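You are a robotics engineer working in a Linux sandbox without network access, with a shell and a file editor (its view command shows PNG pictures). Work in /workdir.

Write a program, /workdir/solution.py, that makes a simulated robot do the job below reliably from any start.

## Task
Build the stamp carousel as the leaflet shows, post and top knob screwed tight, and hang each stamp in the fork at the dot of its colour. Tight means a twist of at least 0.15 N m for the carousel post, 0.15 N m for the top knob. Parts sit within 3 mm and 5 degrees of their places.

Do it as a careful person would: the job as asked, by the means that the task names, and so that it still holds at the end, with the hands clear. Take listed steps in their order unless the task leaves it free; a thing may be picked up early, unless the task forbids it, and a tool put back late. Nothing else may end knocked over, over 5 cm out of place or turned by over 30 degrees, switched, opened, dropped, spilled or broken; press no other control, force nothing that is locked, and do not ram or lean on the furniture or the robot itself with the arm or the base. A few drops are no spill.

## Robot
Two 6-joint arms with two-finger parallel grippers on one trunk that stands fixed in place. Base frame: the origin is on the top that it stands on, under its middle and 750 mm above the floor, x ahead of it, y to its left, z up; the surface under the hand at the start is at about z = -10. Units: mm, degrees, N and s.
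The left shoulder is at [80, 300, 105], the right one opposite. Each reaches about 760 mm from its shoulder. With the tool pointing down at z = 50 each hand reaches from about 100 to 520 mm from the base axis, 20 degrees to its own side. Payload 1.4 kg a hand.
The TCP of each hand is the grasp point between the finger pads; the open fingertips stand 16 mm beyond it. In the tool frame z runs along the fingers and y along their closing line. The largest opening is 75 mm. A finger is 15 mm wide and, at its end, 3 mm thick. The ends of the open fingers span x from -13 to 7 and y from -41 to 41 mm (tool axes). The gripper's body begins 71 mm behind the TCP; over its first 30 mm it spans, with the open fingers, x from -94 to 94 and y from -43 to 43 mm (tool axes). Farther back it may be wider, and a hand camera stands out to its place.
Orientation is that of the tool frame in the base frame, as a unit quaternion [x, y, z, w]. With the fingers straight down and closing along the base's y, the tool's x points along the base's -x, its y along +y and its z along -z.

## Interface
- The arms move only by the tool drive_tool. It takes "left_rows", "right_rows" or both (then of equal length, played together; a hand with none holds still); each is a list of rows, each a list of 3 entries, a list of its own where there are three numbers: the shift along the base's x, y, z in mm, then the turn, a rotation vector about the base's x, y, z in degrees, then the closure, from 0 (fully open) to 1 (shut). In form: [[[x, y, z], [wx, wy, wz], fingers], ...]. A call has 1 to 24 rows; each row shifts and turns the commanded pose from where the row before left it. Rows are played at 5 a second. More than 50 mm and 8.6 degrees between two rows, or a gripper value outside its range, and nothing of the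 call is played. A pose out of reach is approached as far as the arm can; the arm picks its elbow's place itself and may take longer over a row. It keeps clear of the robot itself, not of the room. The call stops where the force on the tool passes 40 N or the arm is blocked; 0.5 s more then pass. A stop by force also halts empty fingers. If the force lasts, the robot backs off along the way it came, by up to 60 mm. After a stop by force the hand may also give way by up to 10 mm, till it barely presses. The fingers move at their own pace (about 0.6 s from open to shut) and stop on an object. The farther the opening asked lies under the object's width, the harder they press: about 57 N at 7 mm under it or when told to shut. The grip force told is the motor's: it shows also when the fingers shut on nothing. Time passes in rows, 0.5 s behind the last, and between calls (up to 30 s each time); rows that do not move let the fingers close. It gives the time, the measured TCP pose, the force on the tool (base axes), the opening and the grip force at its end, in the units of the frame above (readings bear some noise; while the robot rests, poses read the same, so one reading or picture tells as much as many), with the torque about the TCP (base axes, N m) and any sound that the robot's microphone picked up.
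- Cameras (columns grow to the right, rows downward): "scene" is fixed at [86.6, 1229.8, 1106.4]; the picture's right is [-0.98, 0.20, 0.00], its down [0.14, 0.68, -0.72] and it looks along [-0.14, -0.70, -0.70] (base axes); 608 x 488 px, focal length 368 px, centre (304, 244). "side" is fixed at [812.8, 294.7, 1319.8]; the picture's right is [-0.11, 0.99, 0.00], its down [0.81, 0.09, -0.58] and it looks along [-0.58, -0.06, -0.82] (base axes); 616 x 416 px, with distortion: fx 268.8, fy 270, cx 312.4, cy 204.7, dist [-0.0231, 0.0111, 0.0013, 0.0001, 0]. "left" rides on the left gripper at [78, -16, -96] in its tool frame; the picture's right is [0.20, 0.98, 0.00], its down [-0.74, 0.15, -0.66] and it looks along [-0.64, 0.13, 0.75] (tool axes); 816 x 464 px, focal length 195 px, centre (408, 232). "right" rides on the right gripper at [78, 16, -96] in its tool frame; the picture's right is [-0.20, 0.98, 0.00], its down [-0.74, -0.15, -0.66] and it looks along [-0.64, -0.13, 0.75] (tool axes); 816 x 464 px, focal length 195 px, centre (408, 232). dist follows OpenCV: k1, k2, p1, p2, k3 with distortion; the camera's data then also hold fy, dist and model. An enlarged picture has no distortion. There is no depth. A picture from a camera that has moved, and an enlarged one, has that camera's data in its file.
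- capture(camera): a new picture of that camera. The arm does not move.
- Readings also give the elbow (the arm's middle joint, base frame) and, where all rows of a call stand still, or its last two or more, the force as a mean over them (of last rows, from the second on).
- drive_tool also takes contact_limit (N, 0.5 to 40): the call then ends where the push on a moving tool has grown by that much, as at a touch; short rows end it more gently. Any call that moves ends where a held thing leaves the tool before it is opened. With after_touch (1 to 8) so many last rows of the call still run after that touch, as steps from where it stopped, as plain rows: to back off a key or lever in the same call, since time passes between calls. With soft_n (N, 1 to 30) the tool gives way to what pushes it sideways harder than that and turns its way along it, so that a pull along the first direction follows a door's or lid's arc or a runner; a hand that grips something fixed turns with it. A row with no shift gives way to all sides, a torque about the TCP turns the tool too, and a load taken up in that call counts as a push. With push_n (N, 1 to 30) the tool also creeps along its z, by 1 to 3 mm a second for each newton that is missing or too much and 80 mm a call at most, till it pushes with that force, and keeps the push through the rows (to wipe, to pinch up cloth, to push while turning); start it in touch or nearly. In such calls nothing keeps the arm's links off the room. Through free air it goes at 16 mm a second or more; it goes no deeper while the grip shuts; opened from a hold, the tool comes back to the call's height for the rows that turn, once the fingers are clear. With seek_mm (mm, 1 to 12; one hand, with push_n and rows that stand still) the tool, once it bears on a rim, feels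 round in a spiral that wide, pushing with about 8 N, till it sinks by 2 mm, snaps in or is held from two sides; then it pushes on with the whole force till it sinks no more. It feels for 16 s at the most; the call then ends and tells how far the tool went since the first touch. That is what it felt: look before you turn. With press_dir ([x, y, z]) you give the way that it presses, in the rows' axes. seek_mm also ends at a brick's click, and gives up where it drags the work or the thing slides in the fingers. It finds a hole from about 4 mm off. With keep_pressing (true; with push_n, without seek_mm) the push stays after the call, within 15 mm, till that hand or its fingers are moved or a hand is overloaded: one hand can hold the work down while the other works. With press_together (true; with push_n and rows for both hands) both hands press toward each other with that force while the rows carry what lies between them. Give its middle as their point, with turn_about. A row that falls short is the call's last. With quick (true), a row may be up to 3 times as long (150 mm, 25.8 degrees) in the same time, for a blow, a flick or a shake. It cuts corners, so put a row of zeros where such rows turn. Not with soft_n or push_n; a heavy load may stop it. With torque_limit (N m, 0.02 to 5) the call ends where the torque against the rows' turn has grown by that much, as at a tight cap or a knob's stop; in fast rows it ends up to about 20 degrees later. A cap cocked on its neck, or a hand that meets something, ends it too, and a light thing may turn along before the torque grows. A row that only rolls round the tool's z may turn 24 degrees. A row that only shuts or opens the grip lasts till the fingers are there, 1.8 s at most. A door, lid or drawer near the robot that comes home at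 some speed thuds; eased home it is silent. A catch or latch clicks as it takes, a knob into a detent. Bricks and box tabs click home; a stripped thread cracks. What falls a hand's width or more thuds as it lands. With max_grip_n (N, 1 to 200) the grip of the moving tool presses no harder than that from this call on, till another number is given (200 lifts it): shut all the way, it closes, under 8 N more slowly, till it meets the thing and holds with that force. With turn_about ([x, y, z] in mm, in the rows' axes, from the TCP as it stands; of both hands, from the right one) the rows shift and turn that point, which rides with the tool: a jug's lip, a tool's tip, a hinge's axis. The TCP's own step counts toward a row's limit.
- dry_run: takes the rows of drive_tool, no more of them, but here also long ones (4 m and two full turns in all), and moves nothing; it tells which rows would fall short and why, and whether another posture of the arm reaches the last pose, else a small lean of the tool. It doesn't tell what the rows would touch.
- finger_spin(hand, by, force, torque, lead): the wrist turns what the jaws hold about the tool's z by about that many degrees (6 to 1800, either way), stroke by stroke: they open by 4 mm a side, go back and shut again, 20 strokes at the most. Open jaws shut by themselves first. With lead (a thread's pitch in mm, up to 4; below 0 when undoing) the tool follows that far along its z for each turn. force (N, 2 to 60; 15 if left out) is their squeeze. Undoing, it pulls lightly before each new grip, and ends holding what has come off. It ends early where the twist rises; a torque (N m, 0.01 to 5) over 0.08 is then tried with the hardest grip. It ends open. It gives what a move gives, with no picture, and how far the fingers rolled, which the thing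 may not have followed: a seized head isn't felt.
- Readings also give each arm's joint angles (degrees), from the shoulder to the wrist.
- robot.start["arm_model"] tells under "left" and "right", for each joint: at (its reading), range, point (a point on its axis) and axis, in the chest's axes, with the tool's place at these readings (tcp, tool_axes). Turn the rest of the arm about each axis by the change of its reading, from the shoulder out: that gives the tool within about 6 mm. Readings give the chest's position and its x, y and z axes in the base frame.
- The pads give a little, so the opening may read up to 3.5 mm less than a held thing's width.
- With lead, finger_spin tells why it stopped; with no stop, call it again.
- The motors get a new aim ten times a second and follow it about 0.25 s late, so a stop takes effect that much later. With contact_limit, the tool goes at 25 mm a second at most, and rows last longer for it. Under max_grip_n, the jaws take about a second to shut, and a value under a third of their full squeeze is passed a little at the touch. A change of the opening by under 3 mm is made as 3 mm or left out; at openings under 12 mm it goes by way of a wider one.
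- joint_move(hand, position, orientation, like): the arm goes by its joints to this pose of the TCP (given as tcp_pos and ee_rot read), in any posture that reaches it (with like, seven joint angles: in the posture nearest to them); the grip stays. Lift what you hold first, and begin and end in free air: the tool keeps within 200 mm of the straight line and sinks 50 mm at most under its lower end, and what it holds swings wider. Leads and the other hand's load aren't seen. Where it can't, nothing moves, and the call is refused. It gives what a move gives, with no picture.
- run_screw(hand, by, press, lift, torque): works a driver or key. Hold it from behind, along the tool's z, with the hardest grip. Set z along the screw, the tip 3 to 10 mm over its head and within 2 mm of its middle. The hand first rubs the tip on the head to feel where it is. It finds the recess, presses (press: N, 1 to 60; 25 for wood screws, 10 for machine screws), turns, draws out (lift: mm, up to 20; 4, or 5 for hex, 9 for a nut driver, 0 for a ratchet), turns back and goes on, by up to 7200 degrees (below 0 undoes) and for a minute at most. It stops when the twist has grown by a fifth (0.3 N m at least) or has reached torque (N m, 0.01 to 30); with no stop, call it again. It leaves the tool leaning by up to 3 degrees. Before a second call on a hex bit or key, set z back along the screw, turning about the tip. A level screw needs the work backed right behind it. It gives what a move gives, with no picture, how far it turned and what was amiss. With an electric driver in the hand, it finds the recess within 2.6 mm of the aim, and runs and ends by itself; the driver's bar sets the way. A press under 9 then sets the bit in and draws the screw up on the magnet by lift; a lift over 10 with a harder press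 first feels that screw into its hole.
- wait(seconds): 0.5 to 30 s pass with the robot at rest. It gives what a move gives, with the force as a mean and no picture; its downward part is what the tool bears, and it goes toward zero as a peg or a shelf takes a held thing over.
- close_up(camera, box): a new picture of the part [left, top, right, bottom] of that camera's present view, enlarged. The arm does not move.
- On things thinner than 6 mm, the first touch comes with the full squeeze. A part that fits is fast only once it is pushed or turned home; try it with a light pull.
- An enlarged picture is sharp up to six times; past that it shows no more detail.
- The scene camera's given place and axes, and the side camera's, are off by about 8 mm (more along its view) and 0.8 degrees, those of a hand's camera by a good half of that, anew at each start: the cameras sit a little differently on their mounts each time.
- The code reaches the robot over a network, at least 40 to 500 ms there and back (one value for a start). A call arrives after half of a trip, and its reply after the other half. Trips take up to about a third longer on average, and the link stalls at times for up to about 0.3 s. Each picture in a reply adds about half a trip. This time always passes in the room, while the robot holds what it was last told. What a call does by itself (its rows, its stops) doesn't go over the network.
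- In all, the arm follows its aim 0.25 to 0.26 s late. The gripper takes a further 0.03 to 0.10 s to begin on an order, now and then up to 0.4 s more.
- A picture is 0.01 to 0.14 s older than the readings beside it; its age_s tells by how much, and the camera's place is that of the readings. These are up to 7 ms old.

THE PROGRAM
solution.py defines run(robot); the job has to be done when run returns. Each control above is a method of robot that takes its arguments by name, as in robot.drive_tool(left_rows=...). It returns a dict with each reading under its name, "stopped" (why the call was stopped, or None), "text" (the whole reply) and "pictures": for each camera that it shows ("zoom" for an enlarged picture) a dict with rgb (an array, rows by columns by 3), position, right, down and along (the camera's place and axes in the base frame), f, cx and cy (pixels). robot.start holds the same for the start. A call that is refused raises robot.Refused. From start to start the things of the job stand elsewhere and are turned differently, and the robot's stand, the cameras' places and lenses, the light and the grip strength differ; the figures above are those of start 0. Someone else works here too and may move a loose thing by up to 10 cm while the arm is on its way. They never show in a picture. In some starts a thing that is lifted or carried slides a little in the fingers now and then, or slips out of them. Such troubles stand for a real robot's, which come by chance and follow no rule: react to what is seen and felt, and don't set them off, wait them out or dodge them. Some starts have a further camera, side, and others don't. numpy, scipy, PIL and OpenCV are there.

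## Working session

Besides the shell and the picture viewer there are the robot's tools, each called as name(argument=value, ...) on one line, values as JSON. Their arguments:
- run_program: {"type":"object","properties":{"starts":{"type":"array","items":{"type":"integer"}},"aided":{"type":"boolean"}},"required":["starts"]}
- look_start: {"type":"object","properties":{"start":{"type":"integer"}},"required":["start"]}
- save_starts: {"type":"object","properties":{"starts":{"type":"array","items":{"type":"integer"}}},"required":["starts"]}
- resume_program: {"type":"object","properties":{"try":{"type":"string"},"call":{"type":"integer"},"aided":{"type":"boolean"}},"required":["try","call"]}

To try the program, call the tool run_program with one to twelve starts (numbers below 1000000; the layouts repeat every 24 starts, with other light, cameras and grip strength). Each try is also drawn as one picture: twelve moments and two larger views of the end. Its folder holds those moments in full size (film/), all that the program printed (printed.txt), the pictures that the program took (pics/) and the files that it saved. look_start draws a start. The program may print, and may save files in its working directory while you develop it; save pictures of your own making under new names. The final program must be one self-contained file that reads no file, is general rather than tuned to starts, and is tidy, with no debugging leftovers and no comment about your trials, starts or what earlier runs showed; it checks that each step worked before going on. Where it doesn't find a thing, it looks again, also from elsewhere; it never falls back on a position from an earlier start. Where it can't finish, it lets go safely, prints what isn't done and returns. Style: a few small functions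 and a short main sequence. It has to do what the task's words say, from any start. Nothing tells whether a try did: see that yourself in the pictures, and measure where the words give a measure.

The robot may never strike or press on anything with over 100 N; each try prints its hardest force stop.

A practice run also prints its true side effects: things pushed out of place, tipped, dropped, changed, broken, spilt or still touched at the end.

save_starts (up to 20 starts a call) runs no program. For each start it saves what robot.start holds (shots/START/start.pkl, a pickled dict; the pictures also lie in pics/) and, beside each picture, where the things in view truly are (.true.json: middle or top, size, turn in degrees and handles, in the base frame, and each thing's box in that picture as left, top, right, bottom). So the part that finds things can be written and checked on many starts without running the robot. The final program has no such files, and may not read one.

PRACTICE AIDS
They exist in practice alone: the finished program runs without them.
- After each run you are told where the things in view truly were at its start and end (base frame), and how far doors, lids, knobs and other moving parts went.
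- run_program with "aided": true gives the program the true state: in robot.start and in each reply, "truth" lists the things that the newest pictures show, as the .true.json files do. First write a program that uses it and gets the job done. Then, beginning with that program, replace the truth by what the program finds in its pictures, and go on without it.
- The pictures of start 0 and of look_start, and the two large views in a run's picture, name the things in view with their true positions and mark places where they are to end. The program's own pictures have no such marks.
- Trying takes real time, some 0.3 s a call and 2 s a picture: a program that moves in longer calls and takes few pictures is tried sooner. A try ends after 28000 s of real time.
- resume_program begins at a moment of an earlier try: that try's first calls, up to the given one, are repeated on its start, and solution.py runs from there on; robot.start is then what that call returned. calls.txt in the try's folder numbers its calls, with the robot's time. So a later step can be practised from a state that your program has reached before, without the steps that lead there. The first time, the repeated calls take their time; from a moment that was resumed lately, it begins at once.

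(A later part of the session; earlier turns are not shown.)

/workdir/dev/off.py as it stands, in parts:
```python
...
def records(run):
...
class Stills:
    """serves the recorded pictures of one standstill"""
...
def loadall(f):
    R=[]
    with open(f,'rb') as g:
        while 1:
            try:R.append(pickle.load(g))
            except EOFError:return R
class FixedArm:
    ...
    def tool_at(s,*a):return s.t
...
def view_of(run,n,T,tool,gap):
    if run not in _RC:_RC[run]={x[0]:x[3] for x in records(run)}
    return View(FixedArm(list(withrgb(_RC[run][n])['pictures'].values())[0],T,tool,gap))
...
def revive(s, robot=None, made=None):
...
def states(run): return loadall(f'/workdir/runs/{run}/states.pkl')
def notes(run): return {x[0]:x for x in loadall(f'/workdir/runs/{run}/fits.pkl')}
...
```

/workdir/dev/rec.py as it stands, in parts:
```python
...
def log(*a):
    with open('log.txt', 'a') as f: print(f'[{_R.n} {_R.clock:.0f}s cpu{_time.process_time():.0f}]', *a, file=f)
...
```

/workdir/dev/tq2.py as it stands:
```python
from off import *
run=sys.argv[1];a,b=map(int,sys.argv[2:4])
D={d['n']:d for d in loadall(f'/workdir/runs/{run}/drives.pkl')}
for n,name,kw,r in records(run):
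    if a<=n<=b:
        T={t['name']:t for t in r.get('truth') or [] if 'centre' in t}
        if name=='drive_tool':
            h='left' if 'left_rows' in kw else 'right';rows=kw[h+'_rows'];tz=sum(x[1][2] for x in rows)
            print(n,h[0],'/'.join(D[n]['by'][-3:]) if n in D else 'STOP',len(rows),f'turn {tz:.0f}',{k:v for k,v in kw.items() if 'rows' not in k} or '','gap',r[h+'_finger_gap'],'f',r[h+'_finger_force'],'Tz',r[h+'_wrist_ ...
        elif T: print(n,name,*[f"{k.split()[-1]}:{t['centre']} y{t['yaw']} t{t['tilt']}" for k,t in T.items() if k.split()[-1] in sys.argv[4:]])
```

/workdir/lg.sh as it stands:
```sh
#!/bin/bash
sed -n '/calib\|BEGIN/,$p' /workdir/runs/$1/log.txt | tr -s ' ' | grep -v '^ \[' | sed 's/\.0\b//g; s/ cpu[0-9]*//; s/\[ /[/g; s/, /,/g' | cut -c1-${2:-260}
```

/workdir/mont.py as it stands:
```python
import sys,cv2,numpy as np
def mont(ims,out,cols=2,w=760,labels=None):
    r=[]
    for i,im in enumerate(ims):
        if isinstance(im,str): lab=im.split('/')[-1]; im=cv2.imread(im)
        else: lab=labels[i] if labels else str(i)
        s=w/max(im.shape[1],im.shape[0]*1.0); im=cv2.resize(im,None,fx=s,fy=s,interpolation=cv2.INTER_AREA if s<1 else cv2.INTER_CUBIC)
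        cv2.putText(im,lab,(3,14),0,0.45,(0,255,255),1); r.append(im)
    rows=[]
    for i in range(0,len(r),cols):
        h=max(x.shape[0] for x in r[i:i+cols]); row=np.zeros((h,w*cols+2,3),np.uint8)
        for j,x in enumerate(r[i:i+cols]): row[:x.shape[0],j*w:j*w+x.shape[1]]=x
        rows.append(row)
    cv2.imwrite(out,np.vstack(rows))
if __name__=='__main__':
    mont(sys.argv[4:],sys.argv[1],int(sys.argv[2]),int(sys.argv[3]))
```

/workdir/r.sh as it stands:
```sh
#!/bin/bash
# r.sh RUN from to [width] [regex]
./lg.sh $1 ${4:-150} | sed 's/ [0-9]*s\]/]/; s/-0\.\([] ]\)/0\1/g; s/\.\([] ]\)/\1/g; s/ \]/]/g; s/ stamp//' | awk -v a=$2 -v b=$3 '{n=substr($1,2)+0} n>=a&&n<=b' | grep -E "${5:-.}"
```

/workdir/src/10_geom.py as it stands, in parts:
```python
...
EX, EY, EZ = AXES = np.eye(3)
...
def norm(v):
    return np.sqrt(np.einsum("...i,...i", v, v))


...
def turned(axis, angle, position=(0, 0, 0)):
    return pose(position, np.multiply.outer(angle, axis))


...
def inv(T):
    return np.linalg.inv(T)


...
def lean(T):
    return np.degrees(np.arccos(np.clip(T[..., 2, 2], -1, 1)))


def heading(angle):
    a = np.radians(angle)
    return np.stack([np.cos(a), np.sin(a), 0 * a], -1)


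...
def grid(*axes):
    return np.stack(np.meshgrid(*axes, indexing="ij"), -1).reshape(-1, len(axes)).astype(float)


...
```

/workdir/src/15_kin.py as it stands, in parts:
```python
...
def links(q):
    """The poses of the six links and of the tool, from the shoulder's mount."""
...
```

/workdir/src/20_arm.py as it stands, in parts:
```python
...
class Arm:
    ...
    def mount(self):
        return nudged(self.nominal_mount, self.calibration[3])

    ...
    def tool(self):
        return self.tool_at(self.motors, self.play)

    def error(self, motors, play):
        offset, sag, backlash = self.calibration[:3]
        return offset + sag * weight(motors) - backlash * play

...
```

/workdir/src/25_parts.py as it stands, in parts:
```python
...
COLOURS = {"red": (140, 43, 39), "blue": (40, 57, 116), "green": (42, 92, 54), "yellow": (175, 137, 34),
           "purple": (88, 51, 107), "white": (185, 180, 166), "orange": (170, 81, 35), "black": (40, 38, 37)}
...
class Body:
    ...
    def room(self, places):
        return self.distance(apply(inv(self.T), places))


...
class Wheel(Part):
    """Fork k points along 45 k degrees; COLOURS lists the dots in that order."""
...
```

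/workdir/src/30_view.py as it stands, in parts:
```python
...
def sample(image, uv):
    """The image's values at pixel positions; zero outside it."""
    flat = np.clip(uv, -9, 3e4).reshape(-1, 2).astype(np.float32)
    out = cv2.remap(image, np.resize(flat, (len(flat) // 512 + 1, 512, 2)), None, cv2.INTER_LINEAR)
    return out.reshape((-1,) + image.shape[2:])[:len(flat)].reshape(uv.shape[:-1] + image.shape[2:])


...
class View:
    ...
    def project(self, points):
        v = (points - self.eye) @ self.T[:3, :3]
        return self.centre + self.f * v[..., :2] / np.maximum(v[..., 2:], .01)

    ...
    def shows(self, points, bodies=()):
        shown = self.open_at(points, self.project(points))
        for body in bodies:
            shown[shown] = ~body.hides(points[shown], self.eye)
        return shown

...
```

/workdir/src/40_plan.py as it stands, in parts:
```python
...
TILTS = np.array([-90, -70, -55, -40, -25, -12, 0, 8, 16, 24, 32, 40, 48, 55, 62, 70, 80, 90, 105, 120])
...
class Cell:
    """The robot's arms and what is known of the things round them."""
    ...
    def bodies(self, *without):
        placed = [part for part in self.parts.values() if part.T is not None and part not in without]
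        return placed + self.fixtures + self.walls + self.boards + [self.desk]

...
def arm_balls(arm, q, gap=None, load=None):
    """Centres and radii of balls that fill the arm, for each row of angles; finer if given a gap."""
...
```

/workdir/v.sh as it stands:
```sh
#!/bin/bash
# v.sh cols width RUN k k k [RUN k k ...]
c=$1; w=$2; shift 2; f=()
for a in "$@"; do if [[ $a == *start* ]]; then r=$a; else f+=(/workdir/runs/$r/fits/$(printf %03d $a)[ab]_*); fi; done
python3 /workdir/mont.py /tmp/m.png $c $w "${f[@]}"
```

```bash
cd /workdir && ./r.sh 034_start43 345 790 165 | grep -v "rock settle\|tried\|examine knob 0\|examine knob 1" | head -90
```

```text
[348] #102 refit_stack wheel 0.96 at [253.3 -121.4 81.7] lean 0.5 moved [1.6 0.8 0.3 0 0 0.2] err [-1 3 2] y-0 t0
[349] rock touch_down [249.5 -120.4 151.6] [0 0.2 3.4 -0.4 -0.1 0] [0 2 -2] 29
[350] rock touch_down [249.9 -121.2 146.7] [0.3 -0.7 2.2 -0.2 -0.2 -0.1] [0 0 -1] 29
[351] rock touch_down [249.7 -120.9 146.2] [0.1 -0.4 6.5 -0.4 -0.6 -0.2] [1 -3 2] 29
[352] rock lower [249.3 -120.7 152] [0.3 -0.8 3.8 -0.6 -0.2 0.1] [-1 3 -2] 29
[353] rock touch_down [249.1 -120.4 146.7] [0.1 -0.4 1.7 -0.3 -0.1 -0.2] [0 -1 0] 29
[354] rock touch_down [249.4 -120.7 146.2] [0.4 -0.7 6.5 -0.4 -0.5 -0.2] [1 1 1] 29
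[355] rock lower [248.9 -122.7 152.4] [-0.7 -1.1 4.1 -0.7 -0.1 -0.3] [0 2 0] 29
[356] rock touch_down [250.2 -122.5 146.6] [0.5 -0.8 1.2 -0.6 -0.2 -0.1] [0 -2 -1] 29
[357] rock touch_down [250.4 -121.5 146.2] [0.7 0.2 6.6 -0.6 -0.2 -0.1] [0 2 0] 29
[358] rock lower [251 -118.8 148] [0.7 0.6 -0.2 0.1 0 0] [0 0 -1] 29
[359] rock touch_down [250.7 -120.9 146.5] [0.4 -1.5 5.5 -0.7 -0.3 -0.3] [0 3 -1] 29
[360] rock lower [247.9 -121.2 146.4] [0 -0.4 -2.1 0.1 0.1 0] [0 -2 1] 29
[361] rock touch_down [247.8 -122.5 146] [-0.1 -1.7 6.6 -0.6 -0.5 -0.1] [0 -5 3] 29
[363] grasp screw right 0 315 cost -11
[367] #103 refit_stack wheel 0.90 at [252.4 -123.6 81.4] lean 0.4 moved [-0.9 -2.2 -0.3 0 0.1 -0.1] err [-2 1 2] y-0 t0
[371] TROUBLE missed the knob ['run','run','build','attempt','install','screw','pinch']
[371] BEGIN recover knob
[380] #104 refit_stack wheel 0.90 at [251.5 -124.7 80.4] lean 0.5 moved [-1 -1.1 1.4 -0.4 0.1 3.4] err [-3 0 1] y-0 t0
[382] #105 refit_stack wheel 0.90 at [250.8 -124.8 80.4] lean 0.4 moved [-0.7 -0.1 0 0.1 0.1 -0.1] err [-3 -1 1] y-0 t0
[383] #106 check_seat knob 0.16 at [250.5 -127.2 109.5] lean 0 moved [-0.3 -2.4 -5 0 0.1 -165] err [-40 0 26] y0 t180
[383] seat knob False False score 0.22
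[386] #107 refit_stack wheel 0.89 at [251.6 -124.3 78.2] lean 0.7 moved [0.8 0.5 -2.2 -0.3 0.1 0.6] err [-3 0 -1] y0 t0
[387] #108 check_seat knob 0.16 at [255.1 -125 107.3] lean 0.1 moved [0 0 0 0 0 0] err [-35 2 24] y0 t180
[387] seat knob False False score 0.62
[389] #109 refit_stack wheel 0.89 at [252.5 -123.9 81] lean 0.4 moved [0.9 0.4 2.7 0.3 -0.2 -0.5] err [-2 0 1] y-0 t0
[390] #110 check_seat knob 0.16 at [251.3 -126.8 109.9] lean 0 moved [0 0 0 0 0 0] err [-39 0 26] y0 t180
[390] seat knob False False score 0.27
[438] find_parts 22 ['knob']
[442] examine knob [288 -122 90] off 5 FOUND err [-2 2 2] y0 t180 lean 179 votes []
[442] DONE recover knob:[292,-128,89] y-124 t180
[442] BEGIN install knob
[442] TROUBLE no grasp within reach ['build','attempt','install','stack_on','fetch','set_aside','cheapest']
[442] grasp drag_out right 8 15 cost -18
[449] BEGIN recover knob
[453] #113 refit_stack wheel 0.95 at [251.8 -123.8 80.6] lean 0.3 moved [-4.8 0.2 1.6 -0.2 0.2 3.4] err [-2 0 1] y-0 t0
[455] #114 refit_stack wheel 0.94 at [252.9 -123.8 81.1] lean 0.2 moved [1.1 0 0.5 0 -0.3 0.3] err [-1 0 2] y0 t0
[456] #115 check_seat knob 0.16 at [247.6 -125.2 110.1] lean 0 moved [0 0 0 0 0 0] err [-83 -9 108] y0 t93
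[456] seat knob False False score 0.20
[458] #116 refit_stack wheel 0.91 at [252.7 -124.4 80.4] lean 0.2 moved [-0.2 -0.7 -0.7 0 0 -0.1] err [-1 0 1] y-0 t0
[459] #117 check_seat knob 0.16 at [254 -126.5 109.4] lean 0.1 moved [0 0 0 0 0 0] err [-77 -10 107] y0 t93
[459] seat knob False False score 0.28
[462] #118 refit_stack wheel 0.91 at [252.2 -123.4 81.6] lean 0.2 moved [-0.5 1 1.2 0 0 -0.1] err [-2 1 2] y-0 t0
[463] #119 check_seat knob 0.14 at [254.8 -127.6 110.6] lean 0 moved [0 0 0 0 0 0] err [-76 -11 108] y0 t93
[463] seat knob False False score 0.18
[511] find_parts 22 ['knob']
[520] examine knob [259 -106 90] off 73 no votes []
[529] examine knob [252 -145 90] off 84 no votes []
[540] examine knob [445 31 20] off 186 no votes []
[545] examine knob [230 -89 90] off 105 no votes []
[549] examine knob [343 -239 20] off 124 no votes []
[553] examine knob [328 -129 90] off 13 no votes []
[553] TROUBLE cannot find the knob ['run','run','build','attempt','recover']
[553] BEGIN recover knob
[557] #144 refit_stack wheel 0.92 at [251.1 -124 80.5] lean 0.4 moved [-1.1 -0.6 1.5 -0.4 0.1 3.8] err [-3 0 1] y0 t0
[559] #145 refit_stack wheel 0.90 at [253.2 -123.7 81.6] lean 0.4 moved [2.1 0.3 1.1 0.1 -0.2 -0.2] err [-1 1 2] y-0 t0
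[560] #146 check_seat knob 0.15 at [248.5 -127.5 110.6] lean 0 moved [0 0 0 0 0 0] err [-83 -11 108] y0 t93
[560] seat knob False False score 0.18
[562] #147 refit_stack wheel 0.94 at [251.2 -124.6 80.6] lean 0.4 moved [-2 -0.9 -0.9 0 0.2 -0.3] err [-3 0 1] y-0 t0
[563] #148 check_seat knob 0.19 at [255.1 -127 109.7] lean 0 moved [0 0 0 0 0 0] err [-76 -11 107] y0 t93
[563] seat knob False False score 0.28
[566] #149 refit_stack wheel 0.94 at [253.3 -124.1 81.5] lean 0.3 moved [2.1 0.6 0.9 0.2 -0.1 0.3] err [-1 0 2] y-0 t0
[567] #150 check_seat knob 0.14 at [250.4 -125.7 110.5] lean 0.1 moved [0 0 0 0 0 0] err [-81 -9 108] y0 t93
[567] seat knob False False score 0.23
[616] find_parts 22 ['knob']
[624] examine knob [259 -106 90] off 73 no votes []
[628] examine knob [230 -89 90] off 105 no votes []
[639] examine knob [445 31 20] off 186 no votes []
[644] examine knob [252 -145 90] off 84 no votes []
[652] examine knob [338 -129 20] off 15 FOUND err [-2 3 0] y-0 t93 lean 91 votes []
[656] examine knob [442 -164 56] off 120 no votes []
[656] DONE recover knob:[333,-118,8] y-176 t93
[656] BEGIN install knob
[656] TROUBLE no grasp within reach ['build','attempt','install','stack_on','fetch','set_aside','cheapest']
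[656] TROUBLE no grasp within reach ['attempt','install','stack_on','fetch','set_aside','drag_out','cheapest']
[656] TROUBLE no grasp within reach ['attempt','install','stack_on','fetch','set_aside','drag_out','cheapest']
[656] TROUBLE no grasp within reach ['attempt','install','stack_on','fetch','set_aside','drag_out','cheapest']
[656] BEGIN recover knob
[660] #175 refit_stack wheel 0.91 at [253.1 -125 81.1] lean 0.5 moved [-0.2 -4.9 2.1 -0.5 -0.1 3.6] err [-1 -1 2] y-0 t0
[662] #176 refit_stack wheel 0.91 at [252.8 -124.2 81.4] lean 0.4 moved [-0.3 0.8 0.3 0.2 0.1 -0.2] err [-1 0 2] y-0 t0
[663] #177 check_seat knob 0.15 at [250.6 -126.4 110.4] lean 0.1 moved [0 0 0 0 0 0] err [-81 -10 108] y0 t93
[663] seat knob False False score 0.22
[665] #178 refit_stack wheel 0.92 at [252.6 -123.7 80.9] lean 0.2 moved [-0.2 0.5 -0.5 0.2 0 0.2] err [-2 0 1] y-0 t0
[666] #179 check_seat knob 0.13 at [248.9 -122 109.9] lean 0.1 moved [0 0 0 0 0 0] err [-82 -6 107] y0 t93
[666] seat knob False False score 0.29
[668] #180 refit_stack wheel 0.92 at [252.3 -123.6 81.1] lean 0.3 moved [-0.3 0.1 0.2 -0.1 0 0] err [-2 1 2] y-0 t0
[669] #181 check_seat knob 0.13 at [251.9 -126.4 110.1] lean 0 moved [0 0 0 0 0 0] err [-79 -10 108] y0 t93
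[669] seat knob False False score 0.25
[717] find_parts 22 ['knob']
[726] examine knob [259 -106 90] off 73 no votes []
```

```bash
cd /workdir && ./r.sh 034_start37 720 760 165 | grep -v "check_seat"; ./r.sh 034_start37 856 880 165 | head -8;  ./r.sh 034_start29 470 483 260; ./r.sh 034_start29 556 564 260
```

```text
[721] #170 refit_stack wheel 0.62 at [399.3 151 81.3] lean 1.1 moved [0.7 1.9 0.4 -0.7 1.4 -0.1] err [-1 0 2] y-0 t1
[722] seat orange True True score 1.10
[722] DONE install orange:[453,195,68] y128 t1
[722] BEGIN install white
[722] grasp set_aside left 48 90 cost 32
[724] #172 refit white 0.60 at [252.4 252.4 7.1] lean 87.1 moved [0.2 -3.3 -2.4 2.9 1.3 -0.7] err [2 0 -2] y-1 t88
[726] rock settle [215 177.4 43.5] [-0.2 0.7 0.4 0.2 0 0] [1 -1 -1] 39.1
[727] TEXT drive_tool the left forearm leant on something,up to 9 N
[729] rock settle [224.5 179.7 22.6] [0.5 -14.9 3.9 -4.2 -0.3 0.3] [1 -5 9] 39
[730] rock settle [224.5 180.1 22.3] [0.5 -14.5 3.6 -4.1 -0.1 0.3] [-1 -3 10] 38.9
[731] rock settle [225.2 186.1 25] [1.2 -8.4 6.4 -1.9 0 0] [0 -7 13] 38.9
[731] TROUBLE the hand is blocked ['hang','fetch','set_aside','pick','clasp','reach_for','settle']
[731] BEGIN recover white
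[743] TROUBLE cannot find the wheel ['run','run','build','attempt','recover','relocate','respot']
[743] BEGIN recover white
[749] #173 refit_stack wheel 0.63 at [400.1 149.8 80.6] lean 1 moved [-3.2 -1.1 1.6 -0.9 -0.4 3.9] err [0 -1 1] y-1 t1
[751] #174 refit_stack wheel 0.66 at [399 148.9 81.1] lean 1 moved [-1.1 -0.9 0.5 0 -0.1 -0.2] err [-1 -2 2] y-1 t1
[752] seat yellow True True score 1.11
[753] seat green True True score 1.15
[754] seat white False False score 0.36
[755] seat orange True True score 1.12
[756] seat blue True True score 1.17
[757] seat red True True score 1.18
[758] seat black True True score 1.15
[760] #182 refit_stack wheel 0.61 at [397.4 151.7 80.3] lean 1.1 moved [-1.6 2.8 -0.8 0 -0.1 0.1] err [-3 1 1] y-1 t1
[856] TEXT drive_tool stopped in row 6 (left hand): the held thing left the tool; the commanded pose is now the measured one
[856] TROUBLE stopped in row 6 (left hand): the held thing left the tool; the commanded pose is now the measured one ['hang','fetch','pick','line','through','f
[856] BEGIN recover purple
[872] TROUBLE cannot find the wheel ['run','run','build','attempt','recover','relocate','respot']
[872] BEGIN recover purple
[880] #206 refit_stack wheel 0.62 at [396.4 149.3 80.1] lean 0.8 moved [-2.2 -1.9 1.1 -0.6 0.6 5.1] err [-3 -1 2] y-0 t0
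[470] rock settle [327.1 -293.9 80.1] [-0.8 0.9 -1.3 -0.1 0.1 -0.1] [0 0 -2] 21.1
[471] rock touch_down [327.8 -294.8 73.9] [-0.1 -0.1 0.8 -0.1 0 0] [1 0 -1] 21.1
[472] rock touch_down [328.4 -294.6 72.4] [0.5 0.2 5.4 -0.1 -0.5 0.2] [1 1 4] 21.1
[475] #121 refit white 0.74 at [331.4 -295 7.2] lean 1 moved [1.4 0 -0.8 -0.3 -1 -0.4] err [0 0 -1] y-0 t0
[475] #122 refit white 0.73 at [331.4 -295 6.9] lean 0.9 moved [0.1 0 -0.2 -0.3 -0.8 0] err [1 -1 -1] y-0 t0
[475] grasp fetch right -12 30 cost 23
[477] #123 refit yellow 0.72 at [155.2 -310.1 6.6] lean 0.2 moved [-2.3 -3.3 -2 0.5 -0.1 0.8] err [-2 -1 -1] y0 t0
[477] #124 refit yellow 0.70 at [155.2 -310.2 6.4] lean 0.1 moved [0 0 -0.2 -0.1 0 -0.1] err [-2 -1 -2] y0 t0
[479] rock settle [158.1 -316.4 99.2] [-1.2 0 0.2 0.2 0.2 0.1] [2 -1 -2] 39.1
[481] rock settle [158.1 -312 75.2] [1.7 -0.2 2 -0.2 0 0.1] [2 0 1] 39.1
[482] TEXT drive_tool right hand out of reach,approached as far as the arm can: row 1 (row 1: the arm would meet the robot's body; short by 4 mm and 1 degrees)
[482] TROUBLE out of reach ['fetch','pick','clasp','reach_for','settle','rock','drive']
[482] BEGIN recover yellow
[557] examine yellow [159 -309 56] off 2 FOUND err [-2 1 -1] y-0 t0 lean 1 votes [-0.06,-0.08]
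[557] tried 1.48/1 1.47/1 1.11/1 0.69/19 0.67/20 0.65/21 0.64/22
[557] #132 examine yellow 1.48 at [157.8 -310.7 3.6] lean 0.5 moved [0 0 0 0 0 0] err [0 -1 -4] y180 t0
[557] #133 examine yellow 1.48 at [155.4 -311.2 4.6] lean 0.6 moved [0 0 0 0 0 0] err [-2 -1 -3] y180 t0
[557] DONE recover yellow:[154,-307,37] y-87 t0
[557] BEGIN install yellow
[557] grasp set_aside right -25 105 cost 27
[561] #134 refit yellow 0.64 at [154.8 -310.1 6.4] lean 0.8 moved [-0.7 -1 -0.3 -0.1 -0.2 0.1] err [-3 0 -2] y-0 t0
[561] #135 refit yellow 0.66 at [154.6 -309.4 6.6] lean 0 moved [-0.1 0.8 0.2 0 0 -0.2] err [-3 0 -1] y-1 t0
[562] rock settle [170.5 -303.9 98.7] [0.4 0.6 0.1 0.1 0 0] [1 0 -1] 39.1
[564] TEXT drive_tool right hand out of reach,approached as far as the arm can: row 1 (row 1: the arm would meet the robot's body; short by 9 mm and 3 degrees)
[564] TROUBLE out of reach ['set_aside','pick','clasp','reach_for','settle','rock','drive']
[564] BEGIN recover yellow
```

```bash
cd /workdir && ./r.sh 034_start43 338 348 165 '#'; cd dev; python3 tq2.py 034_start43 345 371 knob post | cut -c1-150 | grep -v rock; python3 m1.py knob 031 034 | cut -c1-200; cat m1.py; cd ..; ./v.sh 2 700 034_start43 101 102 103 034_start37 172
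```

```text
[338] #98 measure_load knob 0.70 at [141.2 232.4 35.1] lean 1.5 moved [1.2 0.7 -0.3 0.9 -1.7 0.6] err [2 4 -1] y-0 t1
[341] #99 measure_load knob 0.65 at [252.2 -123.7 142.7] lean 2 moved [-0.5 -0.2 -0.4 -0.3 1.2 0.4] err [-3 3 -1] y-0 t1
[343] #100 refit_stack wheel 0.97 at [251.7 -122.2 81.4] lean 0.4 moved [-2.4 0.8 -0.7 -0.2 -0.1 -0.2] err [-2 2 2] y-0 t0
[344] #101 measure_load knob 0.67 at [251.8 -122.1 137.5] lean 6.5 moved [-2.8 -1.1 -0.8 -1 5.5 1.4] err [-4 2 -1] y-0 t2
[348] #102 refit_stack wheel 0.96 at [253.3 -121.4 81.7] lean 0.5 moved [1.6 0.8 0.3 0 0 0.2] err [-1 3 2] y-0 t0
345 l line/through/follow 8 turn -3  gap 29.0 f 35.5 Tz 0.04 F [  2. -12.   3.] z 148.2
348 close_up post:[255.0, -126.0, 60.0] y-91.0 t0 knob:[256.0, -125.0, 132.0] y-71.0 t8
362 l stack_on/release/grip 3 turn 0 {'max_grip_n': 200} gap 41.9 f 0.0 Tz 0.0 F [ 1. -2.  1.] z 140.8
363 l line/through/follow 8 turn 0  gap 41.9 f 0.2 Tz -0.13 F [ 2.  9. -4.] z 167.4
364 l STOP 24 turn 162  gap 41.9 f 0.0 Tz -0.01 F [ 4. -1.  5.] z 211.5
365 l travel/travel/follow 4 turn 0  gap 41.9 f 0.1 Tz -0.07 F [ 3. -1.  5.] z 212.1
366 r reach_for/travel/follow 20 turn 118  gap 46.4 f 0.0 Tz -0.08 F [-2. -6. -5.] z 162.9
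367 close_up post:[255.0, -126.0, 60.0] y-91.0 t0 knob:[292.0, -128.0, 89.0] y-124.0 t180
369 r line/through/follow 7 turn -0  gap 46.4 f 0.1 Tz 0.08 F [4. 4. 4.] z 135.3
371 r screw/pinch/grip 3 turn 0 {'max_grip_n': 8} gap 0.0 f 46.5 Tz 0.01 F [ 0.  2. -0.] z 132.9
31 0 l hover [-0.3  0.4  5.3] true [0.  0.  6.5] 2 z -0.9 -4.3 -4.5
31 11 l hover [ 0.4 -2.9  6.3] true [2.  0.  6.5] 2 z 0.2 -3.3 -3.3
31 14 l hover [0.4 0.7 5.8] true [0.  0.  6.5] 1 z -1.1 -3.6
31 15 l hover [-0.5  0.1  5.2] true [0.  0.  5.5] 1 z -1.3 -3.8
31 17 l hover [ 0.6 -0.6  5.4] true [0.  0.  6.5] 1 z -4.0 -4.6
31 2 r hover [-0.9  0.2  5.7] true [ 1.  -1.   4.5] 1 z 0.8 0.5 2.0 0.6 2.1 1.0 3.4 0.7 2.5 -2.3 -2.6 -2.1 -2.5 -2.2 -2.5 -1.8 -2.3
31 20 l hover [ 0.3 -0.9  5.3] true [0.  0.  6.5] 1 z -1.5 -4.1
31 21 l hover [-0.  -0.3  5. ] true [0.  0.  5.5] 1 z -3.0 -3.6
31 22 l hover [-0.1 -0.4  5.1] true [0.  0.  5.5] 2 z -2.4 -3.4
31 6 l hover [ 0.6 -0.6  4.2] true [1.  0.  7.5] 2 z -2.3 -2.3 -3.1 -5.4
31 9 l hover [ 0.5 -0.1  6.7] true [ 0.  -1.   7.5] 1 z -0.6 -0.5 -0.1 -3.5 -3.7
34 29 r hover [ 1.2 -1.5  6.1] true [-1.   1.   6.5] 1 z -1.0 -3.9 -4.1
34 31 l hover [ 0.1 -0.1  6. ] true [ 0.  -1.   6.5] 2 z -0.6 -3.3
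34 32 l hover [-0.4 -0.   7.1] true [0.  0.  8.5] 0 z -0.6 -4.1 -4.3
34 36 l hover [ 1.7 -0.2  5.2] true [0.  1.  5.5] 2 z -0.7 -3.3
34 37 l hover [0.  0.2 6. ] true [-1.  -1.   6.5] 2 z -0.8 -3.9 -4.0
34 42 l hover [-0.2 -0.9  6.4] true [0.  0.  7.5] 0 z 0.7 -4.2 -4.7
34 43 l hover [ 2.1 -0.4  5.8] true [1.  1.  9.5] 8 z 2.3 -2.5 -3.0 2.7 -2.5 -3.1 3.1 -2.6 -3.3 -1.3 -3.2 -3.0 -3.3
34 43 r hover [-0.9  0.7  6.6] true [ 1.  -1.   9.5] 3 z -0.2 -3.9 -4.2
34 47 r hover [0.3 0.1 6. ] true [0.  0.  7.5] 1 z -2.6 -4.0
34 49 r hover [0.5 1.  6.1] true [0.  0.  7.5] 6 z -1.4 -1.7 0.2 -1.5 -0.9 -3.6 -4.4
34 52 r hover [ 0.6 -0.4  6.4] true [0.  1.  7.5] 2 z -0.6 -3.5 -3.7
from off import *
NM={'post':'carousel post','knob':'top knob','collar':'brass collar','spacer':'nylon spacer','wheel':'stamp wheel'}
H={k:p.height for k,p in make_parts().items()}
for d in sorted(sum([glob.glob('/workdir/runs/'+a+'*') for a in sys.argv[2:]],[])):
    run=os.path.basename(d)
    if not os.path.exists(d+'/drives.pkl'):continue
    D=loadall(d+'/drives.pkl');R={x[0]:x[3] for x in records(run)};N=sorted(notes(run).values(),key=lambda x:x[0])
    groups=[]
    for x in D:
        if x['load']==sys.argv[1] and 'lower' in x['by'] and 'stack_on' in x['by']:
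            if groups and groups[-1][-1]['n']==x['n']-1:groups[-1].append(x)
            else:groups.append([x])
    for g in groups:
        n0=g[0]['n'];name=g[0]['load'];prev=[x for x in D if x['n']<n0][-1]
        ml=[x for x in N if x[5]=='measure_load' and x[2][-1][0]<n0][-1];ih=inv(ml[2][-1][2])@ml[1][0][1]
        st=[x for x in N if x[5]=='refit_stack' and x[2][-1][0]<n0][-1];base=st[1][0][1]@pose(-79*EZ*(st[1][0][0]=='wheel'))
        tip=27.8 if name=='post' else 117.3
        rel=lambda T:(inv(aligned(base))@T@ih)[:3,3]-tip*EZ
        T={t['name']:t for t in R[n0-1].get('truth') or [] if 'centre' in t};b=T.get('carousel foot' if name=='post' else 'carousel post');t=T.get(NM[name])
        tr=(np.r_[np.subtract(t['centre'],b['centre'])[:2],t['centre'][2]-H[name]/2-b['foot_top_z'][1]].round(1),t['tilt']) if t and b else ''
        print(run[1:3],run[9:],g[0]['arm'][0],'hover',rel(prev['tool']).round(1),'true',*tr,'z',*[f"{rel(x['tool'])[2]:.1f}" for x in g])
```

View /tmp/m.png

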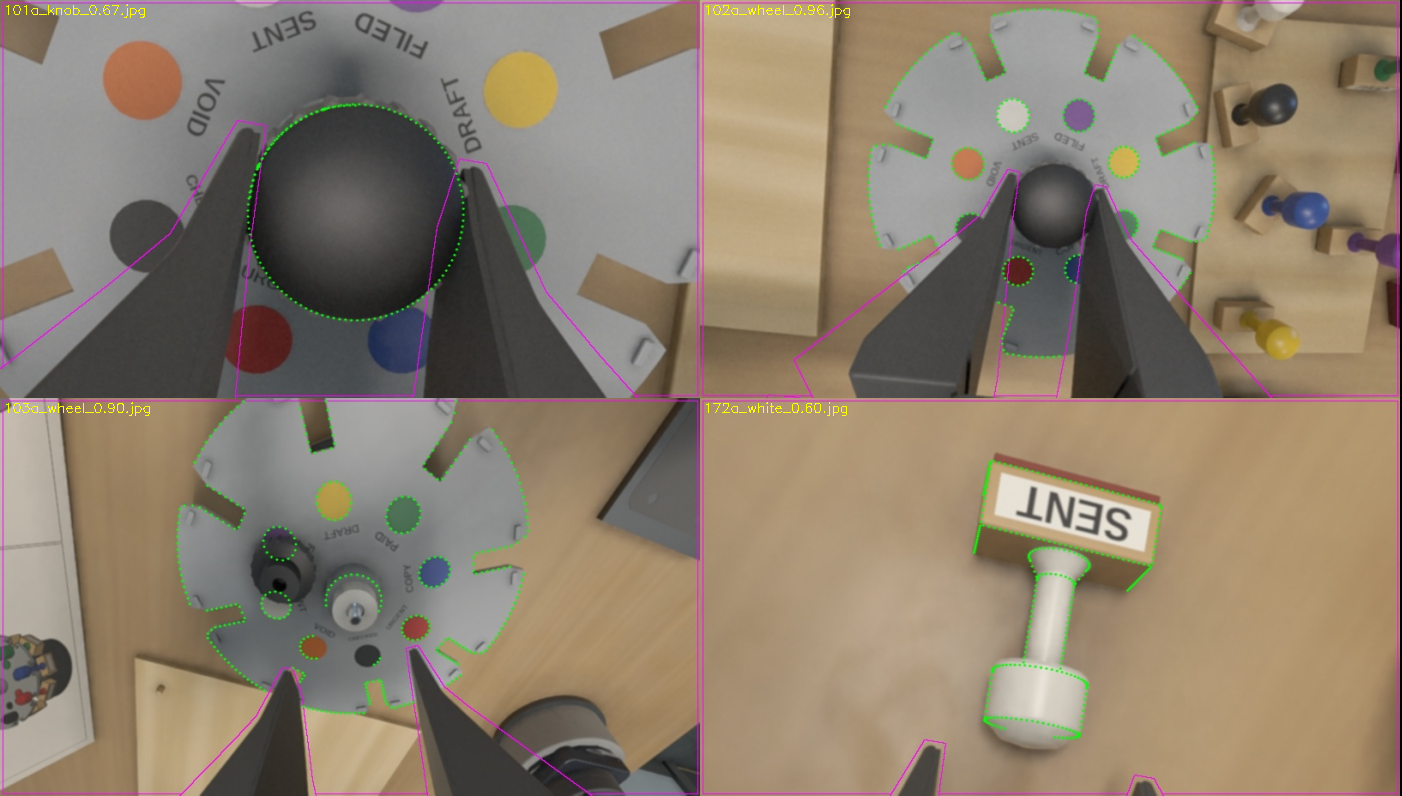

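```bash
cd /workdir/dev && cat > m4.py <<'E'
from off import *
NM={'post':'carousel post','knob':'top knob','collar':'brass collar','spacer':'nylon spacer','wheel':'stamp wheel'}
E={}
for d in sorted(sum([glob.glob('/workdir/runs/'+a+'*/fits.pkl') for a in sys.argv[1:]],[])):
    run=d.split('/')[-2];R={x[0]:x[3] for x in records(run)}
    for x in notes(run).values():
        if x[5]=='measure_load':
            name,T=x[1][0];n,_,tool,_=x[2][-1];t=[t for t in R[n].get('truth') or [] if t['name']==NM.get(name) or name.endswith('stamp') and t['name'].endswith('stamp') and t['name'].split()[0]==name.split()[0]]
            h=inv(T)@tool;tilt=np.degrees(np.arctan2(-h[2,0],-h[2,2]));tilt=TILTS[abs(TILTS-tilt).argmin()]
            if t:E.setdefault(name.split()[-1],{}).setdefault(tilt,[]).append(abs(lean(T)-t[0]['tilt']))
for k,v in E.items():print(k,*[f"{t}:{len(e)}/{np.mean(e):.1f}/{max(e):.0f}" for t,e in sorted(v.items())])
E
python3 m4.py 025 028 031 034
cat > t3.py <<'E'
from off import *
run,n=sys.argv[1],int(sys.argv[2])
s=[s for s in states(run) if s[0]<=n and s[1][0]!='find_parts'][-1];cell=revive(s[2],None)
for d in loadall(f'/workdir/runs/{run}/drives.pkl'):
    if n<=d['n']<=int(sys.argv[3]):
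        arm=cell.arms[d['arm']=='right']
        for m in (d['m'],d['a']):
            q=m+arm.error(m,0);c,r=arm_balls(arm,q,d['gap']);o=[]
            for i,b in enumerate(cell.bodies()):
                x=b.room(c)-r
                if x.min()<12:o.append(f"{getattr(b,'name',type(b).__name__)}{i}:{x.min():.0f}@ball{x.argmin()}{c[x.argmin()].round()}")
            print(d['n'],m.round(),*o)
print([(arm.mount@T)[:3,3].round() for T in links(q)])
E
python3 t3.py 034_start37 726 729; python3 t3.py 034_start29 481 481;  python3 t3.py 034_start29 563 563
```

```text
post -55:16/0.5/2 -40:6/0.7/1 16:36/0.6/1 24:25/0.6/3 32:10/1.1/4 40:9/1.1/3 55:24/0.7/2 80:5/0.3/1 90:6/0.3/0 105:7/0.4/1
collar -12:3/0.7/1 8:24/0.5/1 16:78/0.4/2 24:3/0.1/0
stamp -90:8/1.1/2 -55:6/0.7/2 -40:21/1.0/6 -25:7/0.8/3 -12:39/0.5/2 0:33/0.5/1 8:342/0.6/2 16:254/0.7/3 24:35/1.6/7 32:15/1.2/3 40:1/14.5/14 48:6/0.9/2 55:7/3.5/13 62:4/0.4/1 70:2/7.6/8 80:6/4.8/12 90:4/3.3/5 105:4/1.0/2
wheel -12:3/0.5/1 16:40/0.4/1 24:70/0.4/1 32:23/0.4/1 40:9/0.4/1 48:1/0.3/0 62:1/0.1/0
spacer -40:1/7.5/8 -25:3/7.9/10 -12:4/0.4/1 8:2/0.3/0 24:99/0.4/2 32:3/0.4/1 40:3/0.5/1
knob -40:7/3.0/4 -25:8/1.6/4 8:12/1.0/2 16:48/1.0/2 24:9/1.1/2 32:9/0.7/2 40:3/1.1/2 48:7/0.3/1 120:2/1.1/2
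726 [-69.  17.  34.  68.  26.  44.]
726 [-69.  16.  33.  68.  26.  43.]
727 [-67.  16.  37.  60.  27.  47.] white stamp11:12@ball32[213. 196.  14.] Board24:6@ball21[140.  96.  28.] Board25:7@ball29[209. 190.   8.]
727 [-66.  18.  39.  60.  29.  47.] purple stamp10:12@ball7[179.  36. 113.] white stamp11:5@ball40[211. 213.  13.] Board24:-5@ball22[212.  79.  17.] Board25:2@ball33[248. 191.   3.]
728 [-67.  16.  37.  60.  27.  47.] white stamp11:11@ball32[212. 198.  13.] Board24:6@ball21[140.  98.  28.] Board25:7@ball29[209. 191.   8.]
728 [-66.  18.  40.  59.  29.  47.] purple stamp10:11@ball7[180.  37. 111.] white stamp11:5@ball40[212. 215.  11.] Board24:-7@ball22[213.  81.  14.] Board25:-1@ball33[249. 193.   1.]
729 [-66.  16.  37.  60.  26.  46.] white stamp11:10@ball32[211. 199.  12.] Board24:7@ball21[141.  98.  29.] Board25:6@ball29[208. 193.   7.]
729 [-66.  17.  39.  60.  28.  47.] white stamp11:7@ball40[209. 211.  15.] Board24:-1@ball22[211.  78.  20.] Board25:3@ball29[208. 208.   5.]
[array([ 60., 300., 105.]), array([ 68., 282., 106.]), array([ 95., 206., 357.]), array([175.,  38., 187.]), array([163.,  70., 121.]), array([163.,  70., 121.]), array([224., 194.,  19.])]
481 [-27. -23.  48.  74.   2.  28.] yellow stamp9:5@ball35[ 173. -297.   61.] pillar19:3@ball32[ 137. -318.   62.]
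481 [-27. -23.  48.  74.   2.  28.] yellow stamp9:5@ball44[ 172. -295.   66.] pillar19:2@ball32[ 136. -318.   61.]
[array([  68., -306.,  109.]), array([  86., -315.,  109.]), array([  -7., -266.,  352.]), array([ 211., -383.,  301.]), array([ 199., -376.,  228.]), array([ 199., -376.,  228.]), array([ 157., -312.,   74.])]
563 [10. -5. 40. 78. -7. -8.] yellow stamp9:7@ball35[ 149. -290.   64.] pillar19:11@ball36[ 146. -291.   66.]
563 [ 9. -6. 42. 77. -8. -9.] yellow stamp9:3@ball34[ 150. -293.   59.] pillar19:10@ball36[ 145. -295.   62.]
[array([  68., -306.,  109.]), array([  88., -303.,  109.]), array([  62., -303.,  372.]), array([ 293., -272.,  275.]), array([ 263., -277.,  207.]), array([ 263., -277.,  207.]), array([ 161., -312.,   74.])]
```

```bash
cd /workdir/dev && python3 - <<'E'
from off import *
last={}
for n,name,kw,r in records('034_start37'):
    for t in r.get('truth') or []:
        if t['name'] in('stamp board','purple filed stamp') and 400<n<850:
            v=(t['centre'],t['yaw'],t['tilt'])
            if last.get(t['name'])!=v:print(n,t['name'],v);last[t['name']]=v
    if 726<=n<=732 and name=='drive_tool':print(n,r['left_wrist_force'],r['left_wrist_torque'])
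for d in loadall('/workdir/runs/034_start37/drives.pkl'):
    if 726<=d['n']<=731:print(d['n'],(d['a']-d['m']).round(1),d['tool'][:3].round(2).T.tolist() if d['n']==729 else '')
E
grep -h "leant" ../runs/0[23]*/log.txt | head
```

```text
401 purple filed stamp ([171.0, -7.0, 35.0], -138.0, 0)
405 stamp board ([219.0, -4.0, 1.0], -138.0, 0)
726 [1.2, -1.1, -1.2] [0.01, 0.03, -0.03]
727 purple filed stamp ([175.0, -9.0, 36.0], -139.0, 9)
727 stamp board ([219.0, -3.0, 1.0], -138.0, 0)
727 [-3.3, -7.7, 11.5] [-0.81, 0.67, 0.22]
728 purple filed stamp ([175.0, -8.0, 36.0], -139.0, 9)
728 [-3.8, -8.5, 12.3] [-1.0, 0.88, 0.26]
729 purple filed stamp ([172.0, -5.0, 35.0], -139.0, 0)
729 [0.6, -5.4, 8.8] [-0.94, 0.79, 0.32]
730 stamp board ([219.0, -2.0, 1.0], -138.0, 0)
730 [-0.8, -3.3, 10.2] [-0.99, 0.82, 0.38]
731 purple filed stamp ([171.0, 2.0, 35.0], -140.0, 0)
731 stamp board ([218.0, 4.0, 1.0], -139.0, 0)
731 [0.3, -7.3, 13.0] [-1.26, 1.06, 0.4]
732 [-2.0, 1.0, -4.4] [-0.14, -0.04, 0.14]
726 [-0.  -0.1 -0.1  0.   0.1 -0.1] 
727 [ 1.4  1.8  2.6 -0.5  1.6  0.6] 
728 [ 1.6  2.   2.9 -1.3  1.9  0.7] 
729 [0.5 1.7 1.8 0.3 1.7 0.2] [[0.33, 0.75, 0.58], [0.9, -0.43, 0.04], [0.28, 0.51, -0.81], [224.31, 179.62, 22.47]]
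730 [0.6 2.1 2.2 0.5 2.3 0.1] 
731 [ 0.5  2.   2.4 -0.8  1.6 -0.1] 
[12 20s cpu1] TEXT drive_tool right hand out of reach, approached as far as the arm can: row 1 (row 1: the arm would meet the other arm; short by 5.0 mm and 1.0 degrees) | the right forearm leant on something, up to 4 N
[727 2206s cpu90] TEXT drive_tool the left forearm leant on something, up to 9 N
```

```bash
cd /workdir/dev && sed -n 66,76p off.py && cat > t4.py <<'E'
from off import *
def spot2(wheel, view, places):
    places = places[view.shows(places) | view.shows(places + 30 * EX) | view.shows(places + 30 * EY)]
    if not len(places): return 0
    rings = [view.project(places[:, None] + Wheel.PLATE * EZ + 43 * heading(9 * np.arange(40)+a)) for a in (0, 22.5)]
    ratio = np.log((sample(view.image, rings[0]) + 12) / (sample(view.image, rings[1]) + 12))
    scores = sum(np.roll((1 - norm(ratio - np.log((np.float32(rgb) + 12) / 142))).clip(0), -5 * k, 1) for k, rgb in enumerate(COLOURS.values())) / 8
    place, turn = np.unravel_index(scores.argmax(), scores.shape)
    wheel.T = turned(EZ, 9 * turn, places[place]);return scores.max()
for run,a,b in [('034_start37',732,748),('034_start37',857,878),('034_start29',895,900),('031_start20',654,662),('031_start21',621,628),('034_start37',1,30),('034_start43',1,30),('034_start28',1,50)]:
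    if run=='034_start28':cell=Cell(Stills(records(run)));cell.wheel.T=turned(EZ,88,(812,-108,8))
    else:
        S=[s for s in states(run) if s[1][0]!='find_parts'];s=([s for s in S if s[0]<=a] or S[:1])[-1];cell=revive(s[2],None)
    D=loadall(f'/workdir/runs/{run}/drives.pkl');W=cell.wheel.T;o=[]
    for n,name,kw,r in records(run):
        if a<=n<=b and name=='capture':
            arm=cell.arms[kw['camera']=='right'];d=[d for d in D if d['n']<n and d['arm']==arm.name][-1];tool=arm.tool_at(d['m'],0);v=view_of(run,n,tool@arm.camera,tool,d['gap'])
            P=W[:3,3]*(1,1,0)+grid(*2*[np.arange(-140,141,4)],(4,79)) if a>1 else grid(np.arange(120, 860, 5), np.arange(-330, 560, 5), [8]);x=''
            for f in(spot_wheel,spot2):
                sc=f(cell.wheel,v,P);x+=f"{sc:.2f}({norm((cell.wheel.T-W)[:3,3]):.0f})"
            o.append(x)
    print(run,*o)
E
python3 t4.py
```

```text
            try:R.append(pickle.load(g))
            except EOFError:return R
class FixedArm:
    def __init__(s,pic,T,tool,gap):s.robot=s;s.name='x';s.balance=1;s.pic=pic;s.motors=s.play=None;s.gap=gap;s.camera=inv(tool)@T;s.t=tool
    def capture(s,camera):return {'pictures':{'x':s.pic}}
    def tool_at(s,*a):return s.t
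_RC={}
def view_of(run,n,T,tool,gap):
    if run not in _RC:_RC[run]={x[0]:x[3] for x in records(run)}
    return View(FixedArm(list(withrgb(_RC[run][n])['pictures'].values())[0],T,tool,gap))
def fits_of(runs,name,minshare=0):
034_start37 0.41(2)0.77(2) 0.44(5)0.61(2) 0.40(5)0.68(2) 0.45(2)0.67(5) 0.45(2)0.65(5) 0.47(5)0.68(2)
034_start37 0.40(5)0.74(3) 0.43(5)0.68(6) 0.39(3)0.73(3) 0.41(3)0.74(5) 0.42(3)0.68(5) 0.39(5)0.70(5) 0.51(3)0.84(3)
034_start29 0.44(5)0.62(2) 0.49(6)0.65(5)
031_start20 0.41(5)0.64(2) 0.49(5)0.71(5)
031_start21 0.60(5)0.66(7)
034_start37 0.32(404)0.32(414) 0.89(5)0.90(5) 0.93(1)0.92(1) 0.35(230)0.32(485) 0.36(375)0.34(332) 0.45(1)0.48(1) 0.37(281)0.39(276) 0.91(1)0.91(1)
034_start43 0.77(2)0.77(4) 0.55(2)0.66(2) 0.66(4)0.68(2) 0.70(4)0.53(4) 0.93(2)0.91(4) 0.90(4)0.90(4) 0.66(2)0.70(2) 0.40(4)0.43(2) 0.82(4)0.85(2)
034_start28 0.33(466)0.35(362) 0.28(464)0.32(463) 0.29(258)0.30(270) 0.32(512)0.33(366) 0.33(519)0.34(452) 0.36(295)0.36(369) 0.91(36)0.92(36) 0.58(29)0.62(29) 0.30(539)0.37(398) 0.32(479)0.32(479) 0.54(22)0.58(22) 0.41(43)0.53(46) 0.31(457)0.34(342) 0.33(379)0.31(445) 0.31(311)0.32(465) 0.40(38)0.45(38) 0.30(256)0.31(456) 0.32(476)0.33(204)
```

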